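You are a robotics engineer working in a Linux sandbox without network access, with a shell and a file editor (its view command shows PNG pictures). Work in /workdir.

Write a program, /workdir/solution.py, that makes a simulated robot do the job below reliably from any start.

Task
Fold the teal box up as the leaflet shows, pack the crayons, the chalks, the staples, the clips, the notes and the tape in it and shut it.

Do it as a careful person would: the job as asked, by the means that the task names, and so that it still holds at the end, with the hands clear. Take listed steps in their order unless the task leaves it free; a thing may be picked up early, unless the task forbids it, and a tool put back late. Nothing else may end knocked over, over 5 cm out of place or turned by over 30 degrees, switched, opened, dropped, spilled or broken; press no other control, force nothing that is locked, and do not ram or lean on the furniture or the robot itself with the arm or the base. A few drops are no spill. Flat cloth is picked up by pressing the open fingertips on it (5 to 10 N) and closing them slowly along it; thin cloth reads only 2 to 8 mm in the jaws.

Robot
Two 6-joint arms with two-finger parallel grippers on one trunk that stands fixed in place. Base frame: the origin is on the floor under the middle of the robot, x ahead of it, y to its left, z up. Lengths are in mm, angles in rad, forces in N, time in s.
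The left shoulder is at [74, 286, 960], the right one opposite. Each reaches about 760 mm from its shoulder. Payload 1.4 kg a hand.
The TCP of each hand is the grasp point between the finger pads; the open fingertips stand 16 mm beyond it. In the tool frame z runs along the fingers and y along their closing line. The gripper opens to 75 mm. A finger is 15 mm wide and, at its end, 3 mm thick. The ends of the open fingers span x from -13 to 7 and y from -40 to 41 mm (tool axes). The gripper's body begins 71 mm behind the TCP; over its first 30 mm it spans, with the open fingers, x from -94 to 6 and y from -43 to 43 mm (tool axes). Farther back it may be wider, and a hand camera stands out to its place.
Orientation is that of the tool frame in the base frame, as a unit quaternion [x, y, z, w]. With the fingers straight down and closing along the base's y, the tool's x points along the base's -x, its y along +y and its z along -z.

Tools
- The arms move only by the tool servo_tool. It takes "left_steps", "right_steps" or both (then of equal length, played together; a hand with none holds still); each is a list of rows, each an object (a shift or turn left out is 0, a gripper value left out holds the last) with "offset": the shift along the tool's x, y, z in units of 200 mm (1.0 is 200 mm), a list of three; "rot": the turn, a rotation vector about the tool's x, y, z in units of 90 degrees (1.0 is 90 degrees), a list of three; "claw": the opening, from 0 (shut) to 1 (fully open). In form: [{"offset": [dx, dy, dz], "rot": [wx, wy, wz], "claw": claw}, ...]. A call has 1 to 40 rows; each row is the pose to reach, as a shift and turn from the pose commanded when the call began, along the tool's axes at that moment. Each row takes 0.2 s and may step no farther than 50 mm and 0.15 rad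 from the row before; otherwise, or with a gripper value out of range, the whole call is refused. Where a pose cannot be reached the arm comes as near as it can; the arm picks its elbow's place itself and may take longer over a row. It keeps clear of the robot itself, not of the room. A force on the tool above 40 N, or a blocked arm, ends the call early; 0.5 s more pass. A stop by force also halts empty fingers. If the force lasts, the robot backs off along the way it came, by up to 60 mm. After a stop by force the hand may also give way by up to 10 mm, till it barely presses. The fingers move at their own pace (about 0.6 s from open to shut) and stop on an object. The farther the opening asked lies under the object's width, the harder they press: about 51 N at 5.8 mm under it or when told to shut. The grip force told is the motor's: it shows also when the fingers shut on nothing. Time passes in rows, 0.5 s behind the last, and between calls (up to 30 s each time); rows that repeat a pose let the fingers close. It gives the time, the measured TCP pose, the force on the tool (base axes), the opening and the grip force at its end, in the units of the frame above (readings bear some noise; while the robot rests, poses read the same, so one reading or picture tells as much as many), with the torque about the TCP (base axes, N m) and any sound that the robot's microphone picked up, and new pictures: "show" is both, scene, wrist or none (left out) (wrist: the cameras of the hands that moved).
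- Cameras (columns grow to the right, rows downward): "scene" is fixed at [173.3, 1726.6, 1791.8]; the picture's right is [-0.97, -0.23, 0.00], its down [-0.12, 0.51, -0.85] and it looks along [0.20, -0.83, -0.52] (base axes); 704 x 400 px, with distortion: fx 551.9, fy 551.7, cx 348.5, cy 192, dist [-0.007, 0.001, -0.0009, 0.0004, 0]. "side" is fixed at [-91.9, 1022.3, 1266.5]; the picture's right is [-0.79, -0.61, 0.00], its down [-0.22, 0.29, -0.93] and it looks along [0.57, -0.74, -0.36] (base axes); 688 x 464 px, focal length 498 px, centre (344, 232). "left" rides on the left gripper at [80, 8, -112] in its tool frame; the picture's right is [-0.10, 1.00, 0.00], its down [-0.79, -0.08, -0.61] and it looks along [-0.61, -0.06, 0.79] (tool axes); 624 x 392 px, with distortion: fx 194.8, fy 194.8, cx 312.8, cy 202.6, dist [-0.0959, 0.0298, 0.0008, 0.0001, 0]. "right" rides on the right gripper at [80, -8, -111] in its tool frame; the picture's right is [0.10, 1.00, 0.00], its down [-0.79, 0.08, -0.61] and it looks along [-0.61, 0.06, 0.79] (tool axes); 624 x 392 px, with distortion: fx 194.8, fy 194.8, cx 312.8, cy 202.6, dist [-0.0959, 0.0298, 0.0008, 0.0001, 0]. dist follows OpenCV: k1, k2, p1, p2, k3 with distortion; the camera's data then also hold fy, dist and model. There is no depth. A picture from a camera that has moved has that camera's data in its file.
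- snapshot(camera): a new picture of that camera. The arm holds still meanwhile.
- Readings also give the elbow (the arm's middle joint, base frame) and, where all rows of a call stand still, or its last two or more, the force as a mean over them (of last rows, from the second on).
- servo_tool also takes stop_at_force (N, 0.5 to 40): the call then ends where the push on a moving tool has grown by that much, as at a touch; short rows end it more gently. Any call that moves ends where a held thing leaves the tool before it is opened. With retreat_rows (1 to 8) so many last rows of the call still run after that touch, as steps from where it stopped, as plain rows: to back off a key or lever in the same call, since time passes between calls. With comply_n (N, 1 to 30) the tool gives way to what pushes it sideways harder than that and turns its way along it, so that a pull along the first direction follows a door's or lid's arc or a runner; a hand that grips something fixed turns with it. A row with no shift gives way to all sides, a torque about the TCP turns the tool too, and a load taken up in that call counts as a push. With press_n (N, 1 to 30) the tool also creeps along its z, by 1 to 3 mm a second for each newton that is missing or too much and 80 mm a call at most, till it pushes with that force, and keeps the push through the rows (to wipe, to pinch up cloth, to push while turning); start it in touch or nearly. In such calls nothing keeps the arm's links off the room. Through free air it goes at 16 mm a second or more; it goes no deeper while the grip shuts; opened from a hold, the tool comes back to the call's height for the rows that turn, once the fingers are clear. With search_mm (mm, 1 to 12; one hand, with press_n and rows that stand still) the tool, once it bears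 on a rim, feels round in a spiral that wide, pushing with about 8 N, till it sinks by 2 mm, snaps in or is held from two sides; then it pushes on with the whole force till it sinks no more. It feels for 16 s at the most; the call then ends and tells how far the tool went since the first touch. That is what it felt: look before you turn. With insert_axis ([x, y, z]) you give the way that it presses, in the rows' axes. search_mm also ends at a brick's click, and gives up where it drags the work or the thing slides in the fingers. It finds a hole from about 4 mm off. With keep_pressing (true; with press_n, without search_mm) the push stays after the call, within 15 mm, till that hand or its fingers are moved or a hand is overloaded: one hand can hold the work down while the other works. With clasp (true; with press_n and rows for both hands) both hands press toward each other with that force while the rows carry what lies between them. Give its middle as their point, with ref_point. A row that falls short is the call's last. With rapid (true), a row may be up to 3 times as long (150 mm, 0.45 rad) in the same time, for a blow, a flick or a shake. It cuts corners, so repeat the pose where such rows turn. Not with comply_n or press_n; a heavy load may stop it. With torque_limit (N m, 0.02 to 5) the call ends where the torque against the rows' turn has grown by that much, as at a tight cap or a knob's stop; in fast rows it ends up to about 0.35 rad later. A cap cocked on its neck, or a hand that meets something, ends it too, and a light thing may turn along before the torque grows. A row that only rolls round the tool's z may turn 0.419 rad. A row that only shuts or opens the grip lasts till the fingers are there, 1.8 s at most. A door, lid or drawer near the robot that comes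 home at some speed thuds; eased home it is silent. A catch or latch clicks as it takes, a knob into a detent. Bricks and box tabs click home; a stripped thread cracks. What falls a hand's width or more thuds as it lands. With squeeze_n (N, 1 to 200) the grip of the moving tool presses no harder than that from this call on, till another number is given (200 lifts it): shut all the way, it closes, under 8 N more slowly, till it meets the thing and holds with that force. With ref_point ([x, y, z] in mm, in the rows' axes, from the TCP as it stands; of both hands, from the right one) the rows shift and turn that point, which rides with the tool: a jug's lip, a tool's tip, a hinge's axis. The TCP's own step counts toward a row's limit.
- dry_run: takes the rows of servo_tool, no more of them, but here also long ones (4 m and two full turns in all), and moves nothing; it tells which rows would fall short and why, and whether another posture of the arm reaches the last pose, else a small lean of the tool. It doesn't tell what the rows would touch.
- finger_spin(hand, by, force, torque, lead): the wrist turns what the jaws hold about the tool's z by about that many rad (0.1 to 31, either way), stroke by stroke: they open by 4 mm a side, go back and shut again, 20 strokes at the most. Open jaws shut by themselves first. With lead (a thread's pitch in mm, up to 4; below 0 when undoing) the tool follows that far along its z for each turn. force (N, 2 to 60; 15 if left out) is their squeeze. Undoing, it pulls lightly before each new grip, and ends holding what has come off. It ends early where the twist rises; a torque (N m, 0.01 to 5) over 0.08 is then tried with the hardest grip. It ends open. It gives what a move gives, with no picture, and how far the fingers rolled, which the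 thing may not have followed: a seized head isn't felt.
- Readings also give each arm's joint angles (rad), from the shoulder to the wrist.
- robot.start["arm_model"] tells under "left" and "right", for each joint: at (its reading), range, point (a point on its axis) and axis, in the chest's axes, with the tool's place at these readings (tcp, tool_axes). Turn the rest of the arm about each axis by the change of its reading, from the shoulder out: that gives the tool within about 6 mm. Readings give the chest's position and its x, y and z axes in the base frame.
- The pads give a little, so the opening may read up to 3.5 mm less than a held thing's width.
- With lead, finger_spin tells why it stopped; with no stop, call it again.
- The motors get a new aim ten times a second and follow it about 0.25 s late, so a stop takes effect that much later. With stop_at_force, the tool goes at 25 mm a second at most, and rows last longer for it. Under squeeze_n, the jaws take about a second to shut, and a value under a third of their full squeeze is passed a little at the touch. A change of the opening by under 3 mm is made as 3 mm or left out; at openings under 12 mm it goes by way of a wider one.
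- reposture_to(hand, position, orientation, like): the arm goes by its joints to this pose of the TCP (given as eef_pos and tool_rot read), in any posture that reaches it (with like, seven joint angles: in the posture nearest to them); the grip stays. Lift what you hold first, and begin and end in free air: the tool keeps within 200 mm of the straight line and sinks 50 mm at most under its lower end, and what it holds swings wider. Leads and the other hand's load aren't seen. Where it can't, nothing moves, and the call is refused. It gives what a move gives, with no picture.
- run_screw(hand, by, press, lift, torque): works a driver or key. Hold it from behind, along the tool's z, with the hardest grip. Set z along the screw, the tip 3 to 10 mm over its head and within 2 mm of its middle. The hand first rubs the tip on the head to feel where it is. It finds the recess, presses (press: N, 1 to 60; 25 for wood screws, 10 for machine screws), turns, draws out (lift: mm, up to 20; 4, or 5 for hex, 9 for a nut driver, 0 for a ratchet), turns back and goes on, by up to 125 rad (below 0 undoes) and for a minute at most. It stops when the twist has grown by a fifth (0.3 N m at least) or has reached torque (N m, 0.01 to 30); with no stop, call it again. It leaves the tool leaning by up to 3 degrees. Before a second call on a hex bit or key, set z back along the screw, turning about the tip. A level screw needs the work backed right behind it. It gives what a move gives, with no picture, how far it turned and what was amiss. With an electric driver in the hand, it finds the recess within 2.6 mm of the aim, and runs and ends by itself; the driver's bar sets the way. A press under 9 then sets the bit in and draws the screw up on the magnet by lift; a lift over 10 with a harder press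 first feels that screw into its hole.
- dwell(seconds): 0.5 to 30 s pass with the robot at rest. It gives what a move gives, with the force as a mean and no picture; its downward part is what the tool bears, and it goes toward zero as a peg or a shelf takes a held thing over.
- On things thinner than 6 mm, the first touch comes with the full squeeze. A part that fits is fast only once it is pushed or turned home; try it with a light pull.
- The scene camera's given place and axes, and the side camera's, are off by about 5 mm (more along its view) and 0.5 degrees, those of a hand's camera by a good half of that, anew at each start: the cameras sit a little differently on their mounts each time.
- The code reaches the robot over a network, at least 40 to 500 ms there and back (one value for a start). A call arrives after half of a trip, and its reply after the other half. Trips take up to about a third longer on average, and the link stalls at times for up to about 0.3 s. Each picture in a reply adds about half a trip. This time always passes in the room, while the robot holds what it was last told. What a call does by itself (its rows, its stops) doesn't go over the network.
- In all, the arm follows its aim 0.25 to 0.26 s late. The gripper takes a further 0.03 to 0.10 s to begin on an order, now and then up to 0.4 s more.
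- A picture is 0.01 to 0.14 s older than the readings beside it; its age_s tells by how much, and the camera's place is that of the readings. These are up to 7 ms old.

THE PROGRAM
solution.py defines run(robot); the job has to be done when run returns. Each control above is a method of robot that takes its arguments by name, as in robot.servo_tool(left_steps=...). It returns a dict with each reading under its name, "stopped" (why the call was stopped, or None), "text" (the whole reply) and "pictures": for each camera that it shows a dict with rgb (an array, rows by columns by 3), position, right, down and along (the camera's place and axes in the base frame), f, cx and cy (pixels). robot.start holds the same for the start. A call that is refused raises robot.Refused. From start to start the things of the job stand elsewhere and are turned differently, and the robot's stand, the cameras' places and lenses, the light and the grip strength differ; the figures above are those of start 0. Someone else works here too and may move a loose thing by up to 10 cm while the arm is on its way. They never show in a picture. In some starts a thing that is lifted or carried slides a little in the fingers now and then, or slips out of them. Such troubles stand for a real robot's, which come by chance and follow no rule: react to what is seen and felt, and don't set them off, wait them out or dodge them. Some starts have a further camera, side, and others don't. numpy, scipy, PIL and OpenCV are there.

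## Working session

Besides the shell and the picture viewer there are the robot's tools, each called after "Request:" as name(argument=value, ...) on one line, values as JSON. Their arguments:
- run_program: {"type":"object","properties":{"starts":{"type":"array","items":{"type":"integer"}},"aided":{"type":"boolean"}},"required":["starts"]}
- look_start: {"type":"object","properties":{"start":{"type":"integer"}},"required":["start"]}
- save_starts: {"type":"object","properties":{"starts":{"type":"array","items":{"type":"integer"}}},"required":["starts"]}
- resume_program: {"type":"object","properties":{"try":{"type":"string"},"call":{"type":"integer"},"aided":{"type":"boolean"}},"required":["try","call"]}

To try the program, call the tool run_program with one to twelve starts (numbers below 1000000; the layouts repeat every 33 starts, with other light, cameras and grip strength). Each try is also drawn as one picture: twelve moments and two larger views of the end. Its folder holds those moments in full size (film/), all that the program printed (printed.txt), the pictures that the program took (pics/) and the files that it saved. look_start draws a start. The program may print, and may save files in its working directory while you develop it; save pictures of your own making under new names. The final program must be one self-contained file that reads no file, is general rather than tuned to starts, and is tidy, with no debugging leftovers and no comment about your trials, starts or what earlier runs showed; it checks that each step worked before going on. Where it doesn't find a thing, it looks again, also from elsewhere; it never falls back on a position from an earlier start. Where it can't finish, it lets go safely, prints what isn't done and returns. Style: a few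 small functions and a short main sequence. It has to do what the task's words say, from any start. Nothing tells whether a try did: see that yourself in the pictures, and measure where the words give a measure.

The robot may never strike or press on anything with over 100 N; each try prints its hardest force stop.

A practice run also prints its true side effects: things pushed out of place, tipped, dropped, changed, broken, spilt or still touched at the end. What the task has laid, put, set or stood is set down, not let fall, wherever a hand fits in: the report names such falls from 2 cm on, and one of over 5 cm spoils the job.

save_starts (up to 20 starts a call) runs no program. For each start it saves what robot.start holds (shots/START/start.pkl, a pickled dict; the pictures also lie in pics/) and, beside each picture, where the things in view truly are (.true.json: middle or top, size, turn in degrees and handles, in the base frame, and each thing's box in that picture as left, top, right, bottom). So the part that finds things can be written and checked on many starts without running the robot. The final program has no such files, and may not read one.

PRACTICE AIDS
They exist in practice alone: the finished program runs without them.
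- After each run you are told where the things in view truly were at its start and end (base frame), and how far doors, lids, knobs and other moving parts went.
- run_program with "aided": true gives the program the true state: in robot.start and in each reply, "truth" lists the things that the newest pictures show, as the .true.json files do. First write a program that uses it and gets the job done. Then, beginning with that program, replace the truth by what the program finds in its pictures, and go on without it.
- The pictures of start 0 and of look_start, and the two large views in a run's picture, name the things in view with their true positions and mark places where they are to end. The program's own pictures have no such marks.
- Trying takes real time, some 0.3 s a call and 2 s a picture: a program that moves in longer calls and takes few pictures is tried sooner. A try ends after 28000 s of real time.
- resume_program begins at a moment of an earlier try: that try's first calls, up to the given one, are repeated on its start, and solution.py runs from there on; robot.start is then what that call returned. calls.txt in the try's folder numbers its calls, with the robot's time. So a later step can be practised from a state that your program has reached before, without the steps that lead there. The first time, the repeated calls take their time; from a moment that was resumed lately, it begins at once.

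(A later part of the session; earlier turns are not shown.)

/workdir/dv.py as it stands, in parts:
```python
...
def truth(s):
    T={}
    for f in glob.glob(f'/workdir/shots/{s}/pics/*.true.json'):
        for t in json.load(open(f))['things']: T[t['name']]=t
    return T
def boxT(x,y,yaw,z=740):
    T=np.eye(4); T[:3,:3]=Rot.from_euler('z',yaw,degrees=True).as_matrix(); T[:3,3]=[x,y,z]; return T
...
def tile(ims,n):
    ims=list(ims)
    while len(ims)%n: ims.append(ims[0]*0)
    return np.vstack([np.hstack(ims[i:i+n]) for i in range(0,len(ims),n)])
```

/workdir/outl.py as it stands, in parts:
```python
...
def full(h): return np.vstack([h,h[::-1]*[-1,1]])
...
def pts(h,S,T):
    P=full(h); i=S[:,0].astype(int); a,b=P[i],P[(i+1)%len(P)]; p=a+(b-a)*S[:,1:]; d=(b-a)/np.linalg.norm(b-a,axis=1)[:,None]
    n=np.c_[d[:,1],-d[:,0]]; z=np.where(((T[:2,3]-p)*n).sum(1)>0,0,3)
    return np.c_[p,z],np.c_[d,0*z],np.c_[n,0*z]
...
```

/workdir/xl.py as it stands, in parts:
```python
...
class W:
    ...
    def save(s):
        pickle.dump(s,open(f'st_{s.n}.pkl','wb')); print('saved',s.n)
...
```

```bash
cd /workdir; ls; cat xl.py; cat kin.py; cat solution.py
```

```text
__pycache__
cal1.pkl
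cal1.py
cal2.py
dv.py
kin.py
kin0.py
kp.py
mont.py
outl.pkl
outl.py
pics
runs
shots
solution.py
start0
up.py
v
xl.py
"""experiment library (aided)"""
import os,pickle,time
from kin import *
import outl, dv
from scipy.optimize import least_squares
np.set_printoptions(precision=1,suppress=True,linewidth=200)
H=np.array([(42,-169),(42,-172),(77,-172),(77,-169),(101.3,-169),(103.9,-119.1),(106.5,-119.1),(106.5,-74),(109.5,-74),(109.5,-129.4),(140,-129.4),(150,-109.7),(150,-70.7),(152,-70.7),(152,70.7),(150,70.7),(150,103.6),(140,123.3),(109.5,123.3),(109.5,74),(106.5,74),(106.5,119),(102.3,126),(112,130.5),(121,137),(130.5,149.5),(139.2,166.8),(139.2,236),(102.3,251.2),(102.3,257),(97.8,257),(85.4,294.1)],float)
FR=np.array([4.5,13,10,9,7.5,7.5])/1000
KP=np.array([80,80,80,10,10,10.])
TIP=pose(p=(0,0,16))
def small(x): return pose(rot(x[:3]),x[3:6])
def rd(r,h): return pose(Rot.from_quat(r[h+'_tool_rot']).as_matrix(),r[h+'_eef_pos'])
class Arm:
    def __init__(s,st,h):
        s.h=h; s.K=Kin(st['arm_model'][h]); s.cmd=rd(st,h); s.q=np.array(st[h+'_joint angles'])[J]; s.x=np.zeros(12); s.lead=np.zeros(6)
        s.X=inv(rd(st,h))@dv.camT(st['pictures'][h]); s.claw=1.; s.goal=s.K.fk(s.q)@TIP; s.qr=s.q.copy()
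    def true(s,q): return s.K.fk(q+s.x[:6])@TIP
def lerp(A,B,t): return pose(A[:3,:3]@rot(rotvec(A[:3,:3].T@B[:3,:3])*t),A[:3,3]+(B[:3,3]-A[:3,3])*t)
robot=None
class W:
    def __init__(s,st):
        s.A={h:Arm(st,h) for h in ('left','right')}; s.n=0; s.T={}; s.note(st); s.pics=[]
    def note(s,r):
        for t in r.get('truth',[]): s.T[t['name'].replace('teal box ','')]=t
        s.fresh={t['name'].replace('teal box ',''):t for t in r.get('truth',[])}
        for h,a in s.A.items():
            if h+'_joint angles' in r: a.qr=np.array(r[h+'_joint angles'])[J]
        s.r=r
    def call(s,f,**k):
        r=getattr(robot,f)(**k); s.n+=1; s.note(r); return r
    def rebox(s):
        b=s.T['teal box']; s.B=dv.boxT(*b['centre'][:2],b['yaw'])
    def ang(s): return {k:round(t['now']) for k,t in s.fresh.items() if abs(t.get('now',0))>=1},[(t['centre'],t['yaw'],t['tilt']) for k,t in s.fresh.items() if k=='teal box']
    def tip(s,h): return inv(s.B)@s.A[h].true(s.A[h].qr)
    def go(s,left=None,right=None,step=25,show='none',tag=None,**kw):
        """each: list of (pose in box frame, claw)"""
        P={h:w for h,w in (('left',left),('right',right)) if w}
        rows={h:[] for h in P}; m=max(len(w) for w in P.values())
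        for i in range(m):
            seg={}; FF={}
            for h,w in P.items():
                a=s.A[h]; T,c,*f=w[min(i,len(w)-1)]; seg[h]=(a.goal,a.goal if T is None else s.B@T,a.claw if c is None else c); FF[h]=(getattr(a,'F',np.zeros(3)),s.B[:3,:3]@(f[0] if f else np.zeros(3))); a.F=FF[h][1]
            n=max(int(np.ceil(max(np.linalg.norm(A[:3,3]-B[:3,3])/step,np.linalg.norm(rotvec(A[:3,:3].T@B[:3,:3]))/min(.11,step/100),1))) for A,B,c in seg.values()); n=max(n,int(np.ceil(max(np.linalg.norm(a-b) for a,b in FF.values())/2)))
            for h,(A,B,c) in seg.items():
                a=s.A[h]
                for k in range(n):
                    q,e=a.K.ik(lerp(A,B,(k+1)/n)@inv(TIP),a.q+a.x[:6],margin=0); q=np.clip(q-a.x[:6],a.K.lo+.015,a.K.hi-.015)
                    if e>2 and k==n-1: print('IK',h,round(e),q)
                    a.lead=np.clip(a.lead+(q-a.q)*3,-FR,FR); a.q=q
                    T,Jm,_=a.K.fk(q,True); Jt=Jm[:3]+np.cross(Jm[3:].T,T[:3,2]*16).T; F=FF[h][0]+(FF[h][1]-FF[h][0])*(k+1)/n
                    rows[h].append((a.K.fk(np.clip(q+a.lead+Jt.T@F/1000/KP,a.K.lo+.006,a.K.hi-.006)),c))
                a.goal=B; a.claw=c
        N=len(next(iter(rows.values())))
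        for i in range(0,N,40):
            k={h+'_steps':[{'offset':list((inv(s.A[h].cmd)@T)[:3,3]/200),'rot':list(rotvec((inv(s.A[h].cmd)@T)[:3,:3])/(np.pi/2)),'claw':c} for T,c in R[i:i+40]] for h,R in rows.items()}
            r=s.call('servo_tool',**k,**kw,show=show if i+40>=N else 'none')
            for h,R in rows.items(): s.A[h].cmd=R[i:i+40][-1][0]
            pickle.dump((s.n,tag,{h:(s.A[h].q,s.A[h].lead,s.A[h].qr,r[h+'_wrist_force'],r[h+'_torque'],s.tip(h),s.A[h].goal) for h in P}),open('calls.pkl','ab'))
            ex=[l for l in r['text'].split('\n') if not l.startswith(('left_','right_','chest','time_s','left joints','right joints','stops so far'))]
            if ex or r['stopped']: print('  !',s.n,ex)
            if 'now the measured one' in r['text'] or 'out of reach' in r['text']:
                for h in P: a=s.A[h]; a.cmd=rd(r,h); a.q=a.qr.copy(); a.goal=a.true(a.q); a.F=np.zeros(3); a.lead*=0
                break
        if tag is not None:
            print(s.n,tag,*[f"{h[0]} {s.tip(h)[:3,3]} F{np.array(r[h+'_wrist_force'])@s.B[:3,:3]} o{r[h+'_opening']}" for h in P],*(s.ang() if r['pictures'] else []))
            s.keep(tag,r)
        return r
    def keep(s,tag,r):
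        for c,p in r['pictures'].items():
            im=np.ascontiguousarray(np.clip(p['rgb'][:,:,::-1]*1.5,0,255).astype(np.uint8)); cv2.putText(im,f'{s.n} {tag} {c}',(5,18),0,.6,(0,255,255),2)
            cv2.imwrite(f'k_{s.n:03d}_{c}.png',im)
    def snap(s,c,tag=''):
        r=s.call('snapshot',camera=c); s.keep(tag,r); print(s.n,tag,*s.ang()); return r
    def aim(s,h,p,pitch=0,roll=0,yaw=None):
        """tip pose in the box frame; yaw None: away from the shoulder"""
        if yaw is None:
            d=(s.B@np.r_[p,1])[:2]-s.A[h].K.pt[0][:2]; yaw=np.degrees(np.arctan2(d[1],d[0])-np.arctan2(s.B[1,0],s.B[0,0]))
        return pose(ori(yaw,pitch,roll),p)
    def calib(s,h):
        a=s.A[h]; D=[]; g=1 if h=='left' else -1
        for p,pi,ro in (((-60*g,60,140),15,0),((-60*g,60,90),15,60*g),((0,0,70),35,10*g),((-20*g,40,90),25,-50*g),((-100*g,0,80),5,0)):
            r=s.go(**{h:[(s.aim(h,p,pi,ro),0)]},show='wrist',step=35); c=r['pictures'][h]; T,e,n=outl.fit(c,inv(s.B)@dv.camT(c),H)
            if e<.35 and n>80: D.append((a.qr,s.B@T@inv(a.X)))
        def res(x):
            o=[]
            for q,Tt in D:
                T=a.K.fk(q+x[:6])@small(x[6:]); o+=[Tt[:3,3]-T[:3,3],rotvec(Tt[:3,:3]@T[:3,:3].T)*200]
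            return np.concatenate(o+[x/np.r_[[.05]*6,[.004]*3,[2]*3]])
        r=least_squares(res,np.zeros(12)); a.x=r.x; a.goal=a.true(a.q); print(h,len(D),r.x*np.r_[[1000]*9,1,1,1],np.std(r.fun).round(2))
    def see(s,h):
        a=s.A[h]; c=s.r['pictures'][h]; T,e,n=outl.fit(c,inv(s.B)@a.true(a.qr)@inv(TIP)@small(a.x[6:])@a.X,H,(8,4,2))
        t=T@inv(a.X)@inv(small(a.x[6:]))@TIP; d=t[:3,3]-s.tip(h)[:3,3]; print('   see',t[:3,3],d,round(e,2),n); return d
    def save(s):
        pickle.dump(s,open(f'st_{s.n}.pkl','wb')); print('saved',s.n)
def begin(rb,src=None):
    global robot; robot=rb
    if src:
        w=pickle.load(open(f'/workdir/runs/{src[0]}/st_{src[1]}.pkl','rb')); return w
    w=W(rb.start); w.rebox(); return w
def hand(p,heading,lx=0,ly=0):
    """tip at p; heading: where the fin side faces; lx, ly: how the fingers point, degrees from straight down"""
    z=np.array([np.tan(np.radians(lx)),np.tan(np.radians(ly)),-1]); z/=np.linalg.norm(z); a=np.cross([0,0,-1],z); n=np.linalg.norm(a)
    return pose(rot(a/max(n,1e-9)*np.arcsin(n))@ori(heading),p)
def cs(a): return np.cos(np.radians(a)),np.sin(np.radians(a))
import numpy as np, cv2
from scipy.spatial.transform import Rotation as Rot
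J=[0,1,3,4,5,6]
def rot(v): return cv2.Rodrigues(np.asarray(v,float))[0]
def rotvec(R): return Rot.from_matrix(R).as_rotvec()
def pose(R=np.eye(3),p=(0,0,0)):
    T=np.eye(4); T[:3,:3]=R; T[:3,3]=p; return T
inv=np.linalg.inv
def ori(yaw,pitch=0,roll=0):
    return Rot.from_euler('ZYZ',[yaw,180-pitch,roll],degrees=True).as_matrix()
class Kin:
    def __init__(s,m,chest=(0,0,960)):
        s.ax=np.array(m['axis'])[J]; s.ax/=np.linalg.norm(s.ax,axis=1)[:,None]; s.pt=np.array(m['point'])[J]+chest; s.at=np.array(m['at'])[J]
        s.lo,s.hi=np.array(m['range'])[J].T; s.T0=pose(Rot.from_matrix(np.array(m['tool_axes']).T).as_matrix(),np.add(m['tcp'],chest))
    def fk(s,q,full=False):
        R=np.eye(3); t=np.zeros(3); A=np.empty((6,3)); P=np.empty((6,3))
        for i in range(6):
            A[i]=R@s.ax[i]; P[i]=R@s.pt[i]+t; R=R@rot(s.ax[i]*(q[i]-s.at[i])); t=P[i]-R@s.pt[i]
        T=pose(R,t)@s.T0
        if not full: return T
        return T,np.vstack([np.cross(A,T[:3,3]-P).T,A.T]),P
    def ik(s,T,q,n=30,margin=0):
        q=np.array(q,float); W=np.array([1,1,1,200,200,200.])
        for i in range(n):
            C,Jm,_=s.fk(q,True); e=np.r_[T[:3,3]-C[:3,3],cv2.Rodrigues(T[:3,:3]@C[:3,:3].T)[0].ravel()]*W
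            if np.linalg.norm(e)<.02: break
            A=Jm*W[:,None]; d=np.linalg.solve(A.T@A+25*np.eye(6),A.T@e)
            q=np.clip(q+d*min(1,.5/np.abs(d).max()),s.lo+margin,s.hi-margin)
        return q,np.linalg.norm(e)
import sys; sys.path.insert(0,'/workdir')
from xl import *
def run(robot):
    w=begin(robot,('005_start23',11))
    Hd=lambda z:hand((20,40,z),170,-35,10)
    w.go(right=[(Hd(40),0),(Hd(12),0)])
    w.go(right=[(Hd(6.5),0),(Hd(6.5),0,(0,0,-14))],step=5,tag='press')
    d=np.zeros(3); F=4
    L=lambda y,z,l=0:hand((-130-d[0],y-d[1],z),0,0,-l)
    w.go(left=[(L(135,50),0),(L(130,14),0)],show='wrist'); d=w.see('left')
    e=125.5
    w.go(left=[(L(e+3,10),0),(L(e+3,3.5),0),(L(e+3,3.5),0,(0,0,-1))],step=5)
    z=w.tip('left')[2,3]
    w.go(left=[(L(e,z),0,(0,-1,-1)),(L(e,z),0,(0,-F,-1))],step=5,tag='push',show='wrist'); w.see('left')
    w.save()
    def arc(a,f=F,r=55):
        c,s=cs(a); return (L(70.7+r*c,z+r*s,a/2),0,(0,-f*c,-f*s))
    for a in (4,8,14,22,32,45,60):
        w.go(left=[arc(a-2),arc(a)],step=9,tag=f'lift{a}',show='wrist')
        if w.T['left back ear']['now']<2 and a>5: break
    w.save()
    w.go(left=[(L(150,50),0),(L(170,50),0)],tag='off',show='wrist')
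    w.save()
```

```bash
cd /workdir; cat dv.py outl.py mont.py up.py; ls runs; ls start0/pics
```

```text
import numpy as np, cv2, json, pickle, glob
from scipy.spatial.transform import Rotation as Rot
np.set_printoptions(precision=2,suppress=True,linewidth=200)
def loadpic(f):
    c=json.load(open(f.replace('.png','.json'))); c={k:(np.array(v) if isinstance(v,list) else v) for k,v in c.items()}
    c['rgb']=cv2.imread(f)[:,:,::-1].copy(); return c
def camT(c):
    T=np.eye(4); R=np.array([c['right'],c['down'],c['along']]).T
    u,_,v=np.linalg.svd(R); T[:3,:3]=u@v; T[:3,3]=c['position']; return T
def proj(c,T,P):
    q=(np.asarray(P,float)-T[:3,3])@T[:3,:3]; z=np.maximum(q[...,2],1e-3)
    x,y=q[...,0]/z,q[...,1]/z; r=x*x+y*y
    k1,k2,p1,p2,k3=c.get('dist',np.zeros(5)); g=1+k1*r+k2*r*r+k3*r**3
    u=x*g+2*p1*x*y+p2*(r+2*x*x); v=y*g+p1*(r+2*y*y)+2*p2*x*y
    return np.stack([u*c['f']+c['cx'],v*c.get('fy',c['f'])+c['cy']],-1)
def truth(s):
    T={}
    for f in glob.glob(f'/workdir/shots/{s}/pics/*.true.json'):
        for t in json.load(open(f))['things']: T[t['name']]=t
    return T
def boxT(x,y,yaw,z=740):
    T=np.eye(4); T[:3,:3]=Rot.from_euler('z',yaw,degrees=True).as_matrix(); T[:3,3]=[x,y,z]; return T
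def rectify(c,T,x0,x1,y0,y1,s,z):
    X,Y=np.meshgrid(np.arange(x0,x1,1/s),np.arange(y1,y0,-1/s))
    uv=proj(c,T,np.stack([X,Y,X*0+z],-1)).astype(np.float32)
    return cv2.remap(c['rgb'],uv[...,0],uv[...,1],cv2.INTER_CUBIC)
def save(f,im,g=1): cv2.imwrite(f,np.clip(im[:,:,::-1]*float(g),0,255).astype(np.uint8))
def tile(ims,n):
    ims=list(ims)
    while len(ims)%n: ims.append(ims[0]*0)
    return np.vstack([np.hstack(ims[i:i+n]) for i in range(0,len(ims),n)])
from dv import *
from scipy.optimize import least_squares
from scipy.ndimage import map_coordinates, gaussian_filter
half=np.array([(42,-169),(42,-172),(77,-172),(77,-169),(102,-169),(102,-119.1),(106.5,-119.1),(106.5,-74),(108.5,-74),(108.5,-128),(140,-128),(150.5,-110),(150.5,-70.7),(152,-70.7),(152,70.7),(150.5,70.7),(150.5,104),(141,121.4),(108.5,121.4),(108.5,74),(104,74),(104,119),(102.3,123),(112,127),(122,135),(131,148),(138,167),(138,237),(102.3,251),(102.3,257),(96,257),(85,294)],float)
def full(h): return np.vstack([h,h[::-1]*[-1,1]])
def samples(h,step=5,minlen=10):
    P=full(h); out=[]
    for i in range(len(P)):
        a,b=P[i],P[(i+1)%len(P)]; L=np.linalg.norm(b-a)
        if L<minlen or (i in (7,8,18,19,20) or len(P)-2-i in (7,8,18,19,20)): continue
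        for t in (np.arange(int(L/step))+.5)/int(L/step):
            if min(t,1-t)*L>1.5: out.append((i,t))
    return np.array(out)
def pts(h,S,T):
    P=full(h); i=S[:,0].astype(int); a,b=P[i],P[(i+1)%len(P)]; p=a+(b-a)*S[:,1:]; d=(b-a)/np.linalg.norm(b-a,axis=1)[:,None]
    n=np.c_[d[:,1],-d[:,0]]; z=np.where(((T[:2,3]-p)*n).sum(1)>0,0,3)
    return np.c_[p,z],np.c_[d,0*z],np.c_[n,0*z]
def upd(T,x):
    D=np.eye(4); D[:3,:3]=Rot.from_rotvec(x[:3]).as_matrix(); D[:3,3]=x[3:6]; return T@D
def measure(c,T,h,S,w):
    p,d,n=pts(h,S,T); u=proj(c,T,p); t=proj(c,T,p+d)-u; t/=np.linalg.norm(t,axis=1)[:,None]; m=np.c_[t[:,1],-t[:,0]]
    m*=np.sign(((proj(c,T,p+n)-u)*m).sum(1))[:,None]
    s=np.arange(-w-3,w+3.01,.25); uv=u[:,None]+m[:,None]*s[None,:,None]
    if 'R' not in c:
        f=c['rgb'].astype(np.float32); c['R']=gaussian_filter(f[...,0],.6); c['G']=gaussian_filter(f[...,1],.6)
    R=map_coordinates(c['R'],[uv[...,1],uv[...,0]],order=1,cval=np.nan); G=map_coordinates(c['G'],[uv[...,1],uv[...,0]],order=1,cval=np.nan)
    g=R[:,16:-8]-R[:,8:-16]; ok=(R[:,:-24]<.6*G[:,:-24])&(R[:,24:]>.8*G[:,24:])&(R[:,24:]>60)
    g=np.nan_to_num(g)*ok; k=g.argmax(1); good=g.max(1)>15; r=np.arange(len(k))
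    kk=np.clip(k[:,None]+np.arange(-4,5),0,g.shape[1]-1); ww=g[r[:,None],kk]**2+1e-9; pos=(s[12:-12][kk]*ww).sum(1)/ww.sum(1)
    good&=((p-T[:3,3])@T[:3,2]>30)&(np.linalg.norm((p-T[:3,3])@T[:3,:2],axis=1)<1.9*((p-T[:3,3])@T[:3,2]))
    return good,u+m*pos[:,None],m
def fit(c,T,h,ws=(30,20,12,6,3,2)):
    S=samples(h)
    for w in ws:
        good,q,m=measure(c,T,h,S,w); p=pts(h,S,T)[0][good]; q=q[good]; m=m[good]
        if good.sum()<20: return T,9,0
        r=least_squares(lambda x:np.r_[((proj(c,upd(T,x),p)-q)*m).sum(1),x[3:]*w/50],np.zeros(6),loss='cauchy',f_scale=w/4,x_scale=[.01]*3+[1]*3); T=upd(T,r.x)
    return T,np.median(abs(r.fun)),good.sum()
if __name__=='__main__':
    V=[]
    for f in sorted(glob.glob('runs/003_start0/pics/00[1-8]_left.png')): V.append((loadpic(f),boxT(463,122,-69),f))
    for s in range(40):
        b=truth(s)['teal box']
        for k in ('left','scene'): V.append((loadpic(f'shots/{s}/pics/000_{k}.png'),boxT(*b['centre'][:2],b['yaw']),f'{s}{k}'))
    W=[]
    for c,B,f in V:
        T0=np.linalg.inv(B)@camT(c); T,e,n=fit(c,T0,half)
        if e<.45 and n>110: W.append([c,T,f,T0,B])
    print(len(W),len(V))
    h=half.copy(); S=samples(h)
    for it in range(8):
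        M=[measure(c,T,h,S,2.5) for c,T,*_ in W]
        def res(x):
            hh=x.reshape(-1,2); o=[((proj(c,T,pts(hh,S,T)[0][g])-q[g])*m[g]).sum(1) for (c,T,*_),(g,q,m) in zip(W,M)]
            return np.concatenate(o+[(x-half.ravel())*.3,[100*(hh[13,0]-151.9),100*(hh[14,0]-151.9),30*(hh[9,1]+127.7),30*(hh[18,1]-121.4)]])
        h=least_squares(res,h.ravel(),loss='cauchy',f_scale=.5,max_nfev=8).x.reshape(-1,2)
        for w in W: w[1],e,n=fit(w[0],w[1],h,(2.5,))
    print(h.round(1).tolist()); pickle.dump((h,W),open('outl.pkl','wb'))
    acc=0;wt=0
    for c,T,f,T0,B in W:
        if 'left' in f:
            im=rectify(c,T,-160,160,-180,305,3,3).astype(float); ok=cv2.erode((im[...,1]>40).astype(np.uint8),np.ones((25,25)))[...,None]
            X,Y=np.meshgrid(np.arange(-160,160,1/3),np.arange(305,-180,-1/3)); u=proj(c,T,np.stack([X,Y,X*0+3],-1))
            d=np.abs(np.diff(u,axis=0,append=u[-2:-1])).sum(-1)[...,None]
            acc=acc+im*ok*d**3; wt=wt+ok*d**3
    im=np.ascontiguousarray(np.clip(acc/(wt+1e-9)*1.8,0,255).astype(np.uint8))
    cv2.polylines(im,[np.int32(np.c_[h[:,0]+160,305-h[:,1]]*3*16)],False,(255,0,0),1,cv2.LINE_AA,4)
    save('v/a.png',im)
    for c,T,f,T0,B in W:
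        if 'left' in f:
            E=B@T@np.linalg.inv(B@T0); Tc=B@T0; tcp=Tc[:3,3]+Tc[:3,:3]@[-.0,-5,137]
            print(f[-14:],np.degrees(Rot.from_matrix(E[:3,:3]).as_rotvec()),E[:3,:3]@tcp+E[:3,3]-tcp)
import sys,glob,cv2,numpy as np
d=sorted(glob.glob('/workdir/runs/'+sys.argv[1]+'*'))[-1]; pat=sys.argv[2] if len(sys.argv)>2 else 'k_*'; n=int(sys.argv[3]) if len(sys.argv)>3 else 3; sc=float(sys.argv[4]) if len(sys.argv)>4 else 1
fs=sorted(sum((glob.glob(d+'/'+p+'.png') for p in pat.split(',')),[])); ims=[cv2.resize(cv2.imread(f),(int(624*sc),int(392*sc)),interpolation=cv2.INTER_AREA if sc<1 else cv2.INTER_CUBIC) for f in fs]
while len(ims)%n: ims.append(ims[0]*0)
cv2.imwrite('/workdir/v/a.png',np.vstack([np.hstack(ims[i:i+n]) for i in range(0,len(ims),n)])); print(d,len(fs))
import sys, cv2, numpy as np
# up.py in out x0 y0 x1 y1 scale [gain]
a=sys.argv
im=cv2.imread(a[1]); x0,y0,x1,y1=map(int,a[3:7]); s=float(a[7]); g=float(a[8]) if len(a)>8 else 1
im=cv2.resize(im[y0:y1,x0:x1],None,fx=s,fy=s,interpolation=cv2.INTER_CUBIC)
cv2.imwrite(a[2],np.clip(im*g,0,255).astype(np.uint8))
003_start0
004_start23
004_start31
005_start23
006_start23
007_start23
008_start23
009_start23
010_start23
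011_start23
000_left.json
000_left.png
000_right.json
000_right.png
000_scene.json
000_scene.png
000_side.json
000_side.png
```

View /workdir/start0/pics/000_side.png

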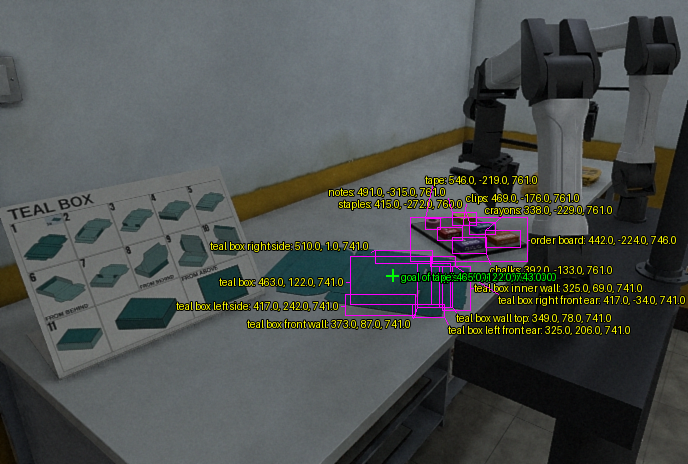

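View /workdir/start0/pics/000_left.png

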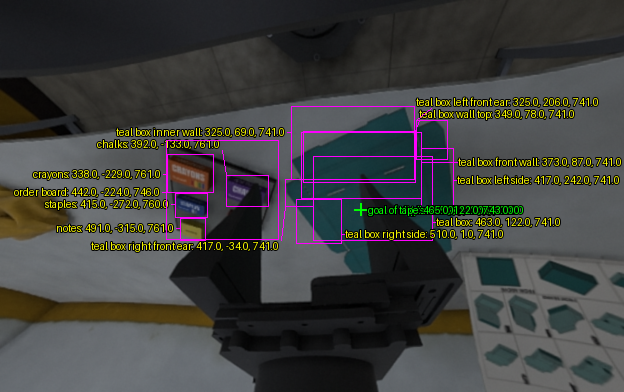

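```bash
cd /workdir; ls v pics; cat runs/011_start23/printed.txt; python3 -c "
import dv,json
for k,t in dv.truth(23).items(): print(t)
"
```

```text
pics:

v:
a.png
b.png
m0.png
m1.png
13 press r [24.7 37.1  3.9] F[ 0.7 -1.7 15.9] o0.0
   see [-133.1  126.1   10. ] [-2.3 -1.7 -5.5] 0.1 142
16 push l [-128.8  124.     6.8] F[0.5 6.5 0.5] o0.0 {} [([334.0, 74.0, 741.0], -91.0, 0)]
   see [-131.2  125.4    1.6] [-2.4  1.3 -5.1] 0.07 145
saved 16
17 lift4 l [-129.9  123.8   10.2] F[-1.3  1.5  1.5] o0.0 {'left back ear': 4} [([334.0, 74.0, 741.0], -91.0, 0)]
18 lift8 l [-130.   123.8   13.7] F[-1.5  0.6  1.1] o0.0 {'left back ear': 7} [([334.0, 74.0, 741.0], -91.0, 0)]
19 lift14 l [-129.2  123.1   18.6] F[-1.4  0.7  0.2] o0.0 {'left back ear': 12} [([334.0, 74.0, 741.0], -91.0, 0)]
20 lift22 l [-128.9  121.4   25.8] F[-0.9 -0.9  0.3] o0.0 {'left back ear': 20} [([334.0, 74.0, 741.0], -91.0, 0)]
21 lift32 l [-129.3  118.6   33.6] F[-0.7 -1.2  1.3] o0.0 {'left back ear': 29} [([334.0, 74.0, 741.0], -91.0, 0)]
22 lift45 l [-128.   119.7   34.1] F[-2.6 -3.3  0.2] o0.0 {'left back ear': 30} [([334.0, 74.0, 741.0], -91.0, 0)]
IK left 77 [ 0.3  1.3  0.5  1.5  1.4 -1.4]
IK left 105 [ 0.3  1.4  0.4  1.5  1.4 -1.4]
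23 lift60 l [-101.   176.    14.4] F[ 1.6  4.3 -0.1] o0.0 {'left back ear': 11} [([334.0, 74.0, 741.0], -91.0, 0)]
saved 23
Traceback (most recent call last):
  File "solution.py", line 22, in run
    w.go(left=[(L(150,50),0),(L(170,50),0)],tag='off',show='wrist')
    ~~~~^^^^^^^^^^^^^^^^^^^^^^^^^^^^^^^^^^^^^^^^^^^^^^^^^^^^^^^^^^^
  File "/workdir/xl.py", line 56, in go
    r=s.call('servo_tool',**k,**kw,show=show if i+40>=N else 'none')
  File "/workdir/xl.py", line 30, in call
    r=getattr(robot,f)(**k); s.n+=1; s.note(r); return r
Refused: row 1 steps farther than a row can; nothing moved
{'name': 'teal box', 'centre': [334.0, 74.0, 741.0], 'size': [213.0, 148.0, 3.0], 'yaw': -91.0, 'tilt': 0, 'foot_top_z': [740.0, 743.0], 'box': [293, 102, 433, 185]}
{'name': 'crayons', 'centre': [527.0, -373.0, 761.0], 'size': [75.0, 48.0, 18.0], 'yaw': 170.0, 'tilt': 0, 'foot_top_z': [752.0, 770.0], 'box': [155, 220, 188, 246]}
{'name': 'teal box inside', 'top': [336.0, 74.0, 743.0], 'size': [186.0, 111.0], 'yaw': -91.0}
{'name': 'chalks', 'centre': [419.0, -354.0, 761.0], 'size': [75.0, 44.0, 18.0], 'yaw': 170.0, 'tilt': 0, 'foot_top_z': [752.0, 770.0], 'box': [135, 182, 172, 216]}
{'name': 'staples', 'centre': [542.0, -286.0, 760.0], 'size': [62.0, 34.0, 17.0], 'yaw': 170.0, 'tilt': 0, 'foot_top_z': [752.0, 769.0], 'box': [195, 225, 214, 246]}
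{'name': 'clips', 'centre': [434.0, -267.0, 761.0], 'size': [56.0, 38.0, 18.0], 'yaw': 170.0, 'tilt': 0, 'foot_top_z': [752.0, 770.0], 'box': [179, 190, 207, 217]}
{'name': 'notes', 'centre': [558.0, -200.0, 761.0], 'size': [50.0, 50.0, 18.0], 'yaw': 170.0, 'tilt': 0, 'foot_top_z': [752.0, 770.0]}
{'name': 'tape', 'centre': [449.0, -181.0, 761.0], 'size': [44.0, 42.0, 18.0], 'yaw': 170.0, 'tilt': 0, 'foot_top_z': [752.0, 770.0], 'box': [222, 197, 245, 217]}
{'name': 'teal box right front ear', 'centre': [233.0, -53.0, 741.0], 'handles': [[211.0, -49.0, 741.0]], 'moves': 'turns', 'axis': [0.02, 1.0, 0.0], 'pivot': [261.0, -55.0, 741.0], 'now': -0.0, 'shut_open': [90.0, 0.0], 'box': [262, 64, 293, 110]}
{'name': 'teal box right side', 'centre': [332.0, -55.0, 741.0], 'moves': 'turns', 'axis': [-1.0, 0.02, 0.0], 'pivot': [332.0, -33.0, 741.0], 'now': 0.0, 'shut_open': [90.0, 0.0], 'box': [265, 107, 302, 183]}
{'name': 'teal box front wall', 'centre': [238.0, 76.0, 741.0], 'moves': 'turns', 'axis': [0.02, 1.0, 0.0], 'pivot': [260.0, 75.0, 741.0], 'now': -0.0, 'shut_open': [90.0, 0.0], 'box': [291, 67, 443, 109]}
{'name': 'teal box wall top', 'centre': [212.0, 76.0, 741.0], 'moves': 'turns', 'axis': [0.02, 1.0, 0.0], 'pivot': [215.0, 76.0, 741.0], 'now': -0.0, 'shut_open': [90.0, 0.0], 'box': [293, 61, 441, 77]}
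{'name': 'teal box inner wall', 'centre': [186.0, 76.0, 741.0], 'handles': [[172.0, 77.0, 741.0]], 'moves': 'turns', 'axis': [0.02, 1.0, 0.0], 'pivot': [208.0, 76.0, 741.0], 'now': -0.0, 'shut_open': [90.0, 0.0], 'box': [292, 20, 453, 71]}
{'name': 'teal box right back ear', 'centre': [428.0, -57.0, 741.0], 'handles': [[447.0, -53.0, 741.0]], 'moves': 'turns', 'axis': [-0.02, -1.0, 0.0], 'pivot': [403.0, -57.0, 741.0], 'now': 0.0, 'shut_open': [90.0, 0.0], 'box': [280, 183, 301, 203]}
{'name': 'teal box back wall', 'centre': [431.0, 72.0, 741.0], 'moves': 'turns', 'axis': [-0.02, -1.0, 0.0], 'pivot': [408.0, 72.0, 741.0], 'now': -0.0, 'shut_open': [90.0, 0.0], 'box': [301, 182, 407, 202]}
{'name': 'teal box left front ear', 'centre': [237.0, 205.0, 741.0], 'handles': [[215.0, 196.0, 741.0]], 'moves': 'turns', 'axis': [0.02, 1.0, 0.0], 'pivot': [266.0, 205.0, 741.0], 'now': -0.0, 'shut_open': [90.0, 0.0], 'box': [430, 60, 469, 108]}
```

```bash
cd /workdir; cat > lay.py <<'E'
from dv import *
from xl import H
import outl
ims=[]
for s in range(33):
    T=truth(s); st=pickle.load(open(f'shots/{s}/start.pkl','rb'))
    c=st['pictures']['left']; c={k:(np.array(v) if isinstance(v,list) else v) for k,v in c.items()}
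    sc=.26
    im=np.zeros((int(900*sc),int(1200*sc),3),np.uint8)+40
    P=lambda p:np.int32(np.c_[600-np.asarray(p)[:,1],900-np.asarray(p)[:,0]]*sc)
    def poly(t,pts,col):
        B=boxT(*t['centre'][:2],t['yaw']); cv2.fillPoly(im,[P(pts@B[:2,:2].T+B[:2,3])],col)
    poly(T['teal box'],outl.full(H),(20,140,140))
    poly(T['teal box'],np.array([(-106,-74),(106,-74),(106,74),(-106,74.)]),(20,180,180))
    for k,t in T.items():
        if 'size' in t and 'centre' in t and not k.startswith('teal') and ('board' in k or 'leaf' in k):
            poly(t,np.array([(-1,-1),(1,-1),(1,1),(-1,1)])*np.array(t['size'][:2])/2,(120,120,120))
    for k,t in T.items():
        if 'size' in t and 'centre' in t and not k.startswith('teal') and not('board' in k or 'leaf' in k):
            poly(t,np.array([(-1,-1),(1,-1),(1,1),(-1,1)])*np.array(t['size'][:2])/2,(220,120,60))
    for y in (300,-300):
        cv2.circle(im,tuple(P([[60,y]])[0].tolist()),4,(255,255,255),-1); cv2.circle(im,tuple(P([[60,y]])[0].tolist()),int(450*sc),(255,255,255),1)
    b=T['teal box']; cv2.putText(im,f"{s} {b['centre'][0]:.0f},{b['centre'][1]:.0f} {b['yaw']:.0f}",(3,12),0,.45,(255,255,0),1)
    im[:,-1]=0; im[-1]=0
    ims.append(im)
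save('v/a.png',tile(ims,6))
E
python3 lay.py
```

```text
(no output)
```

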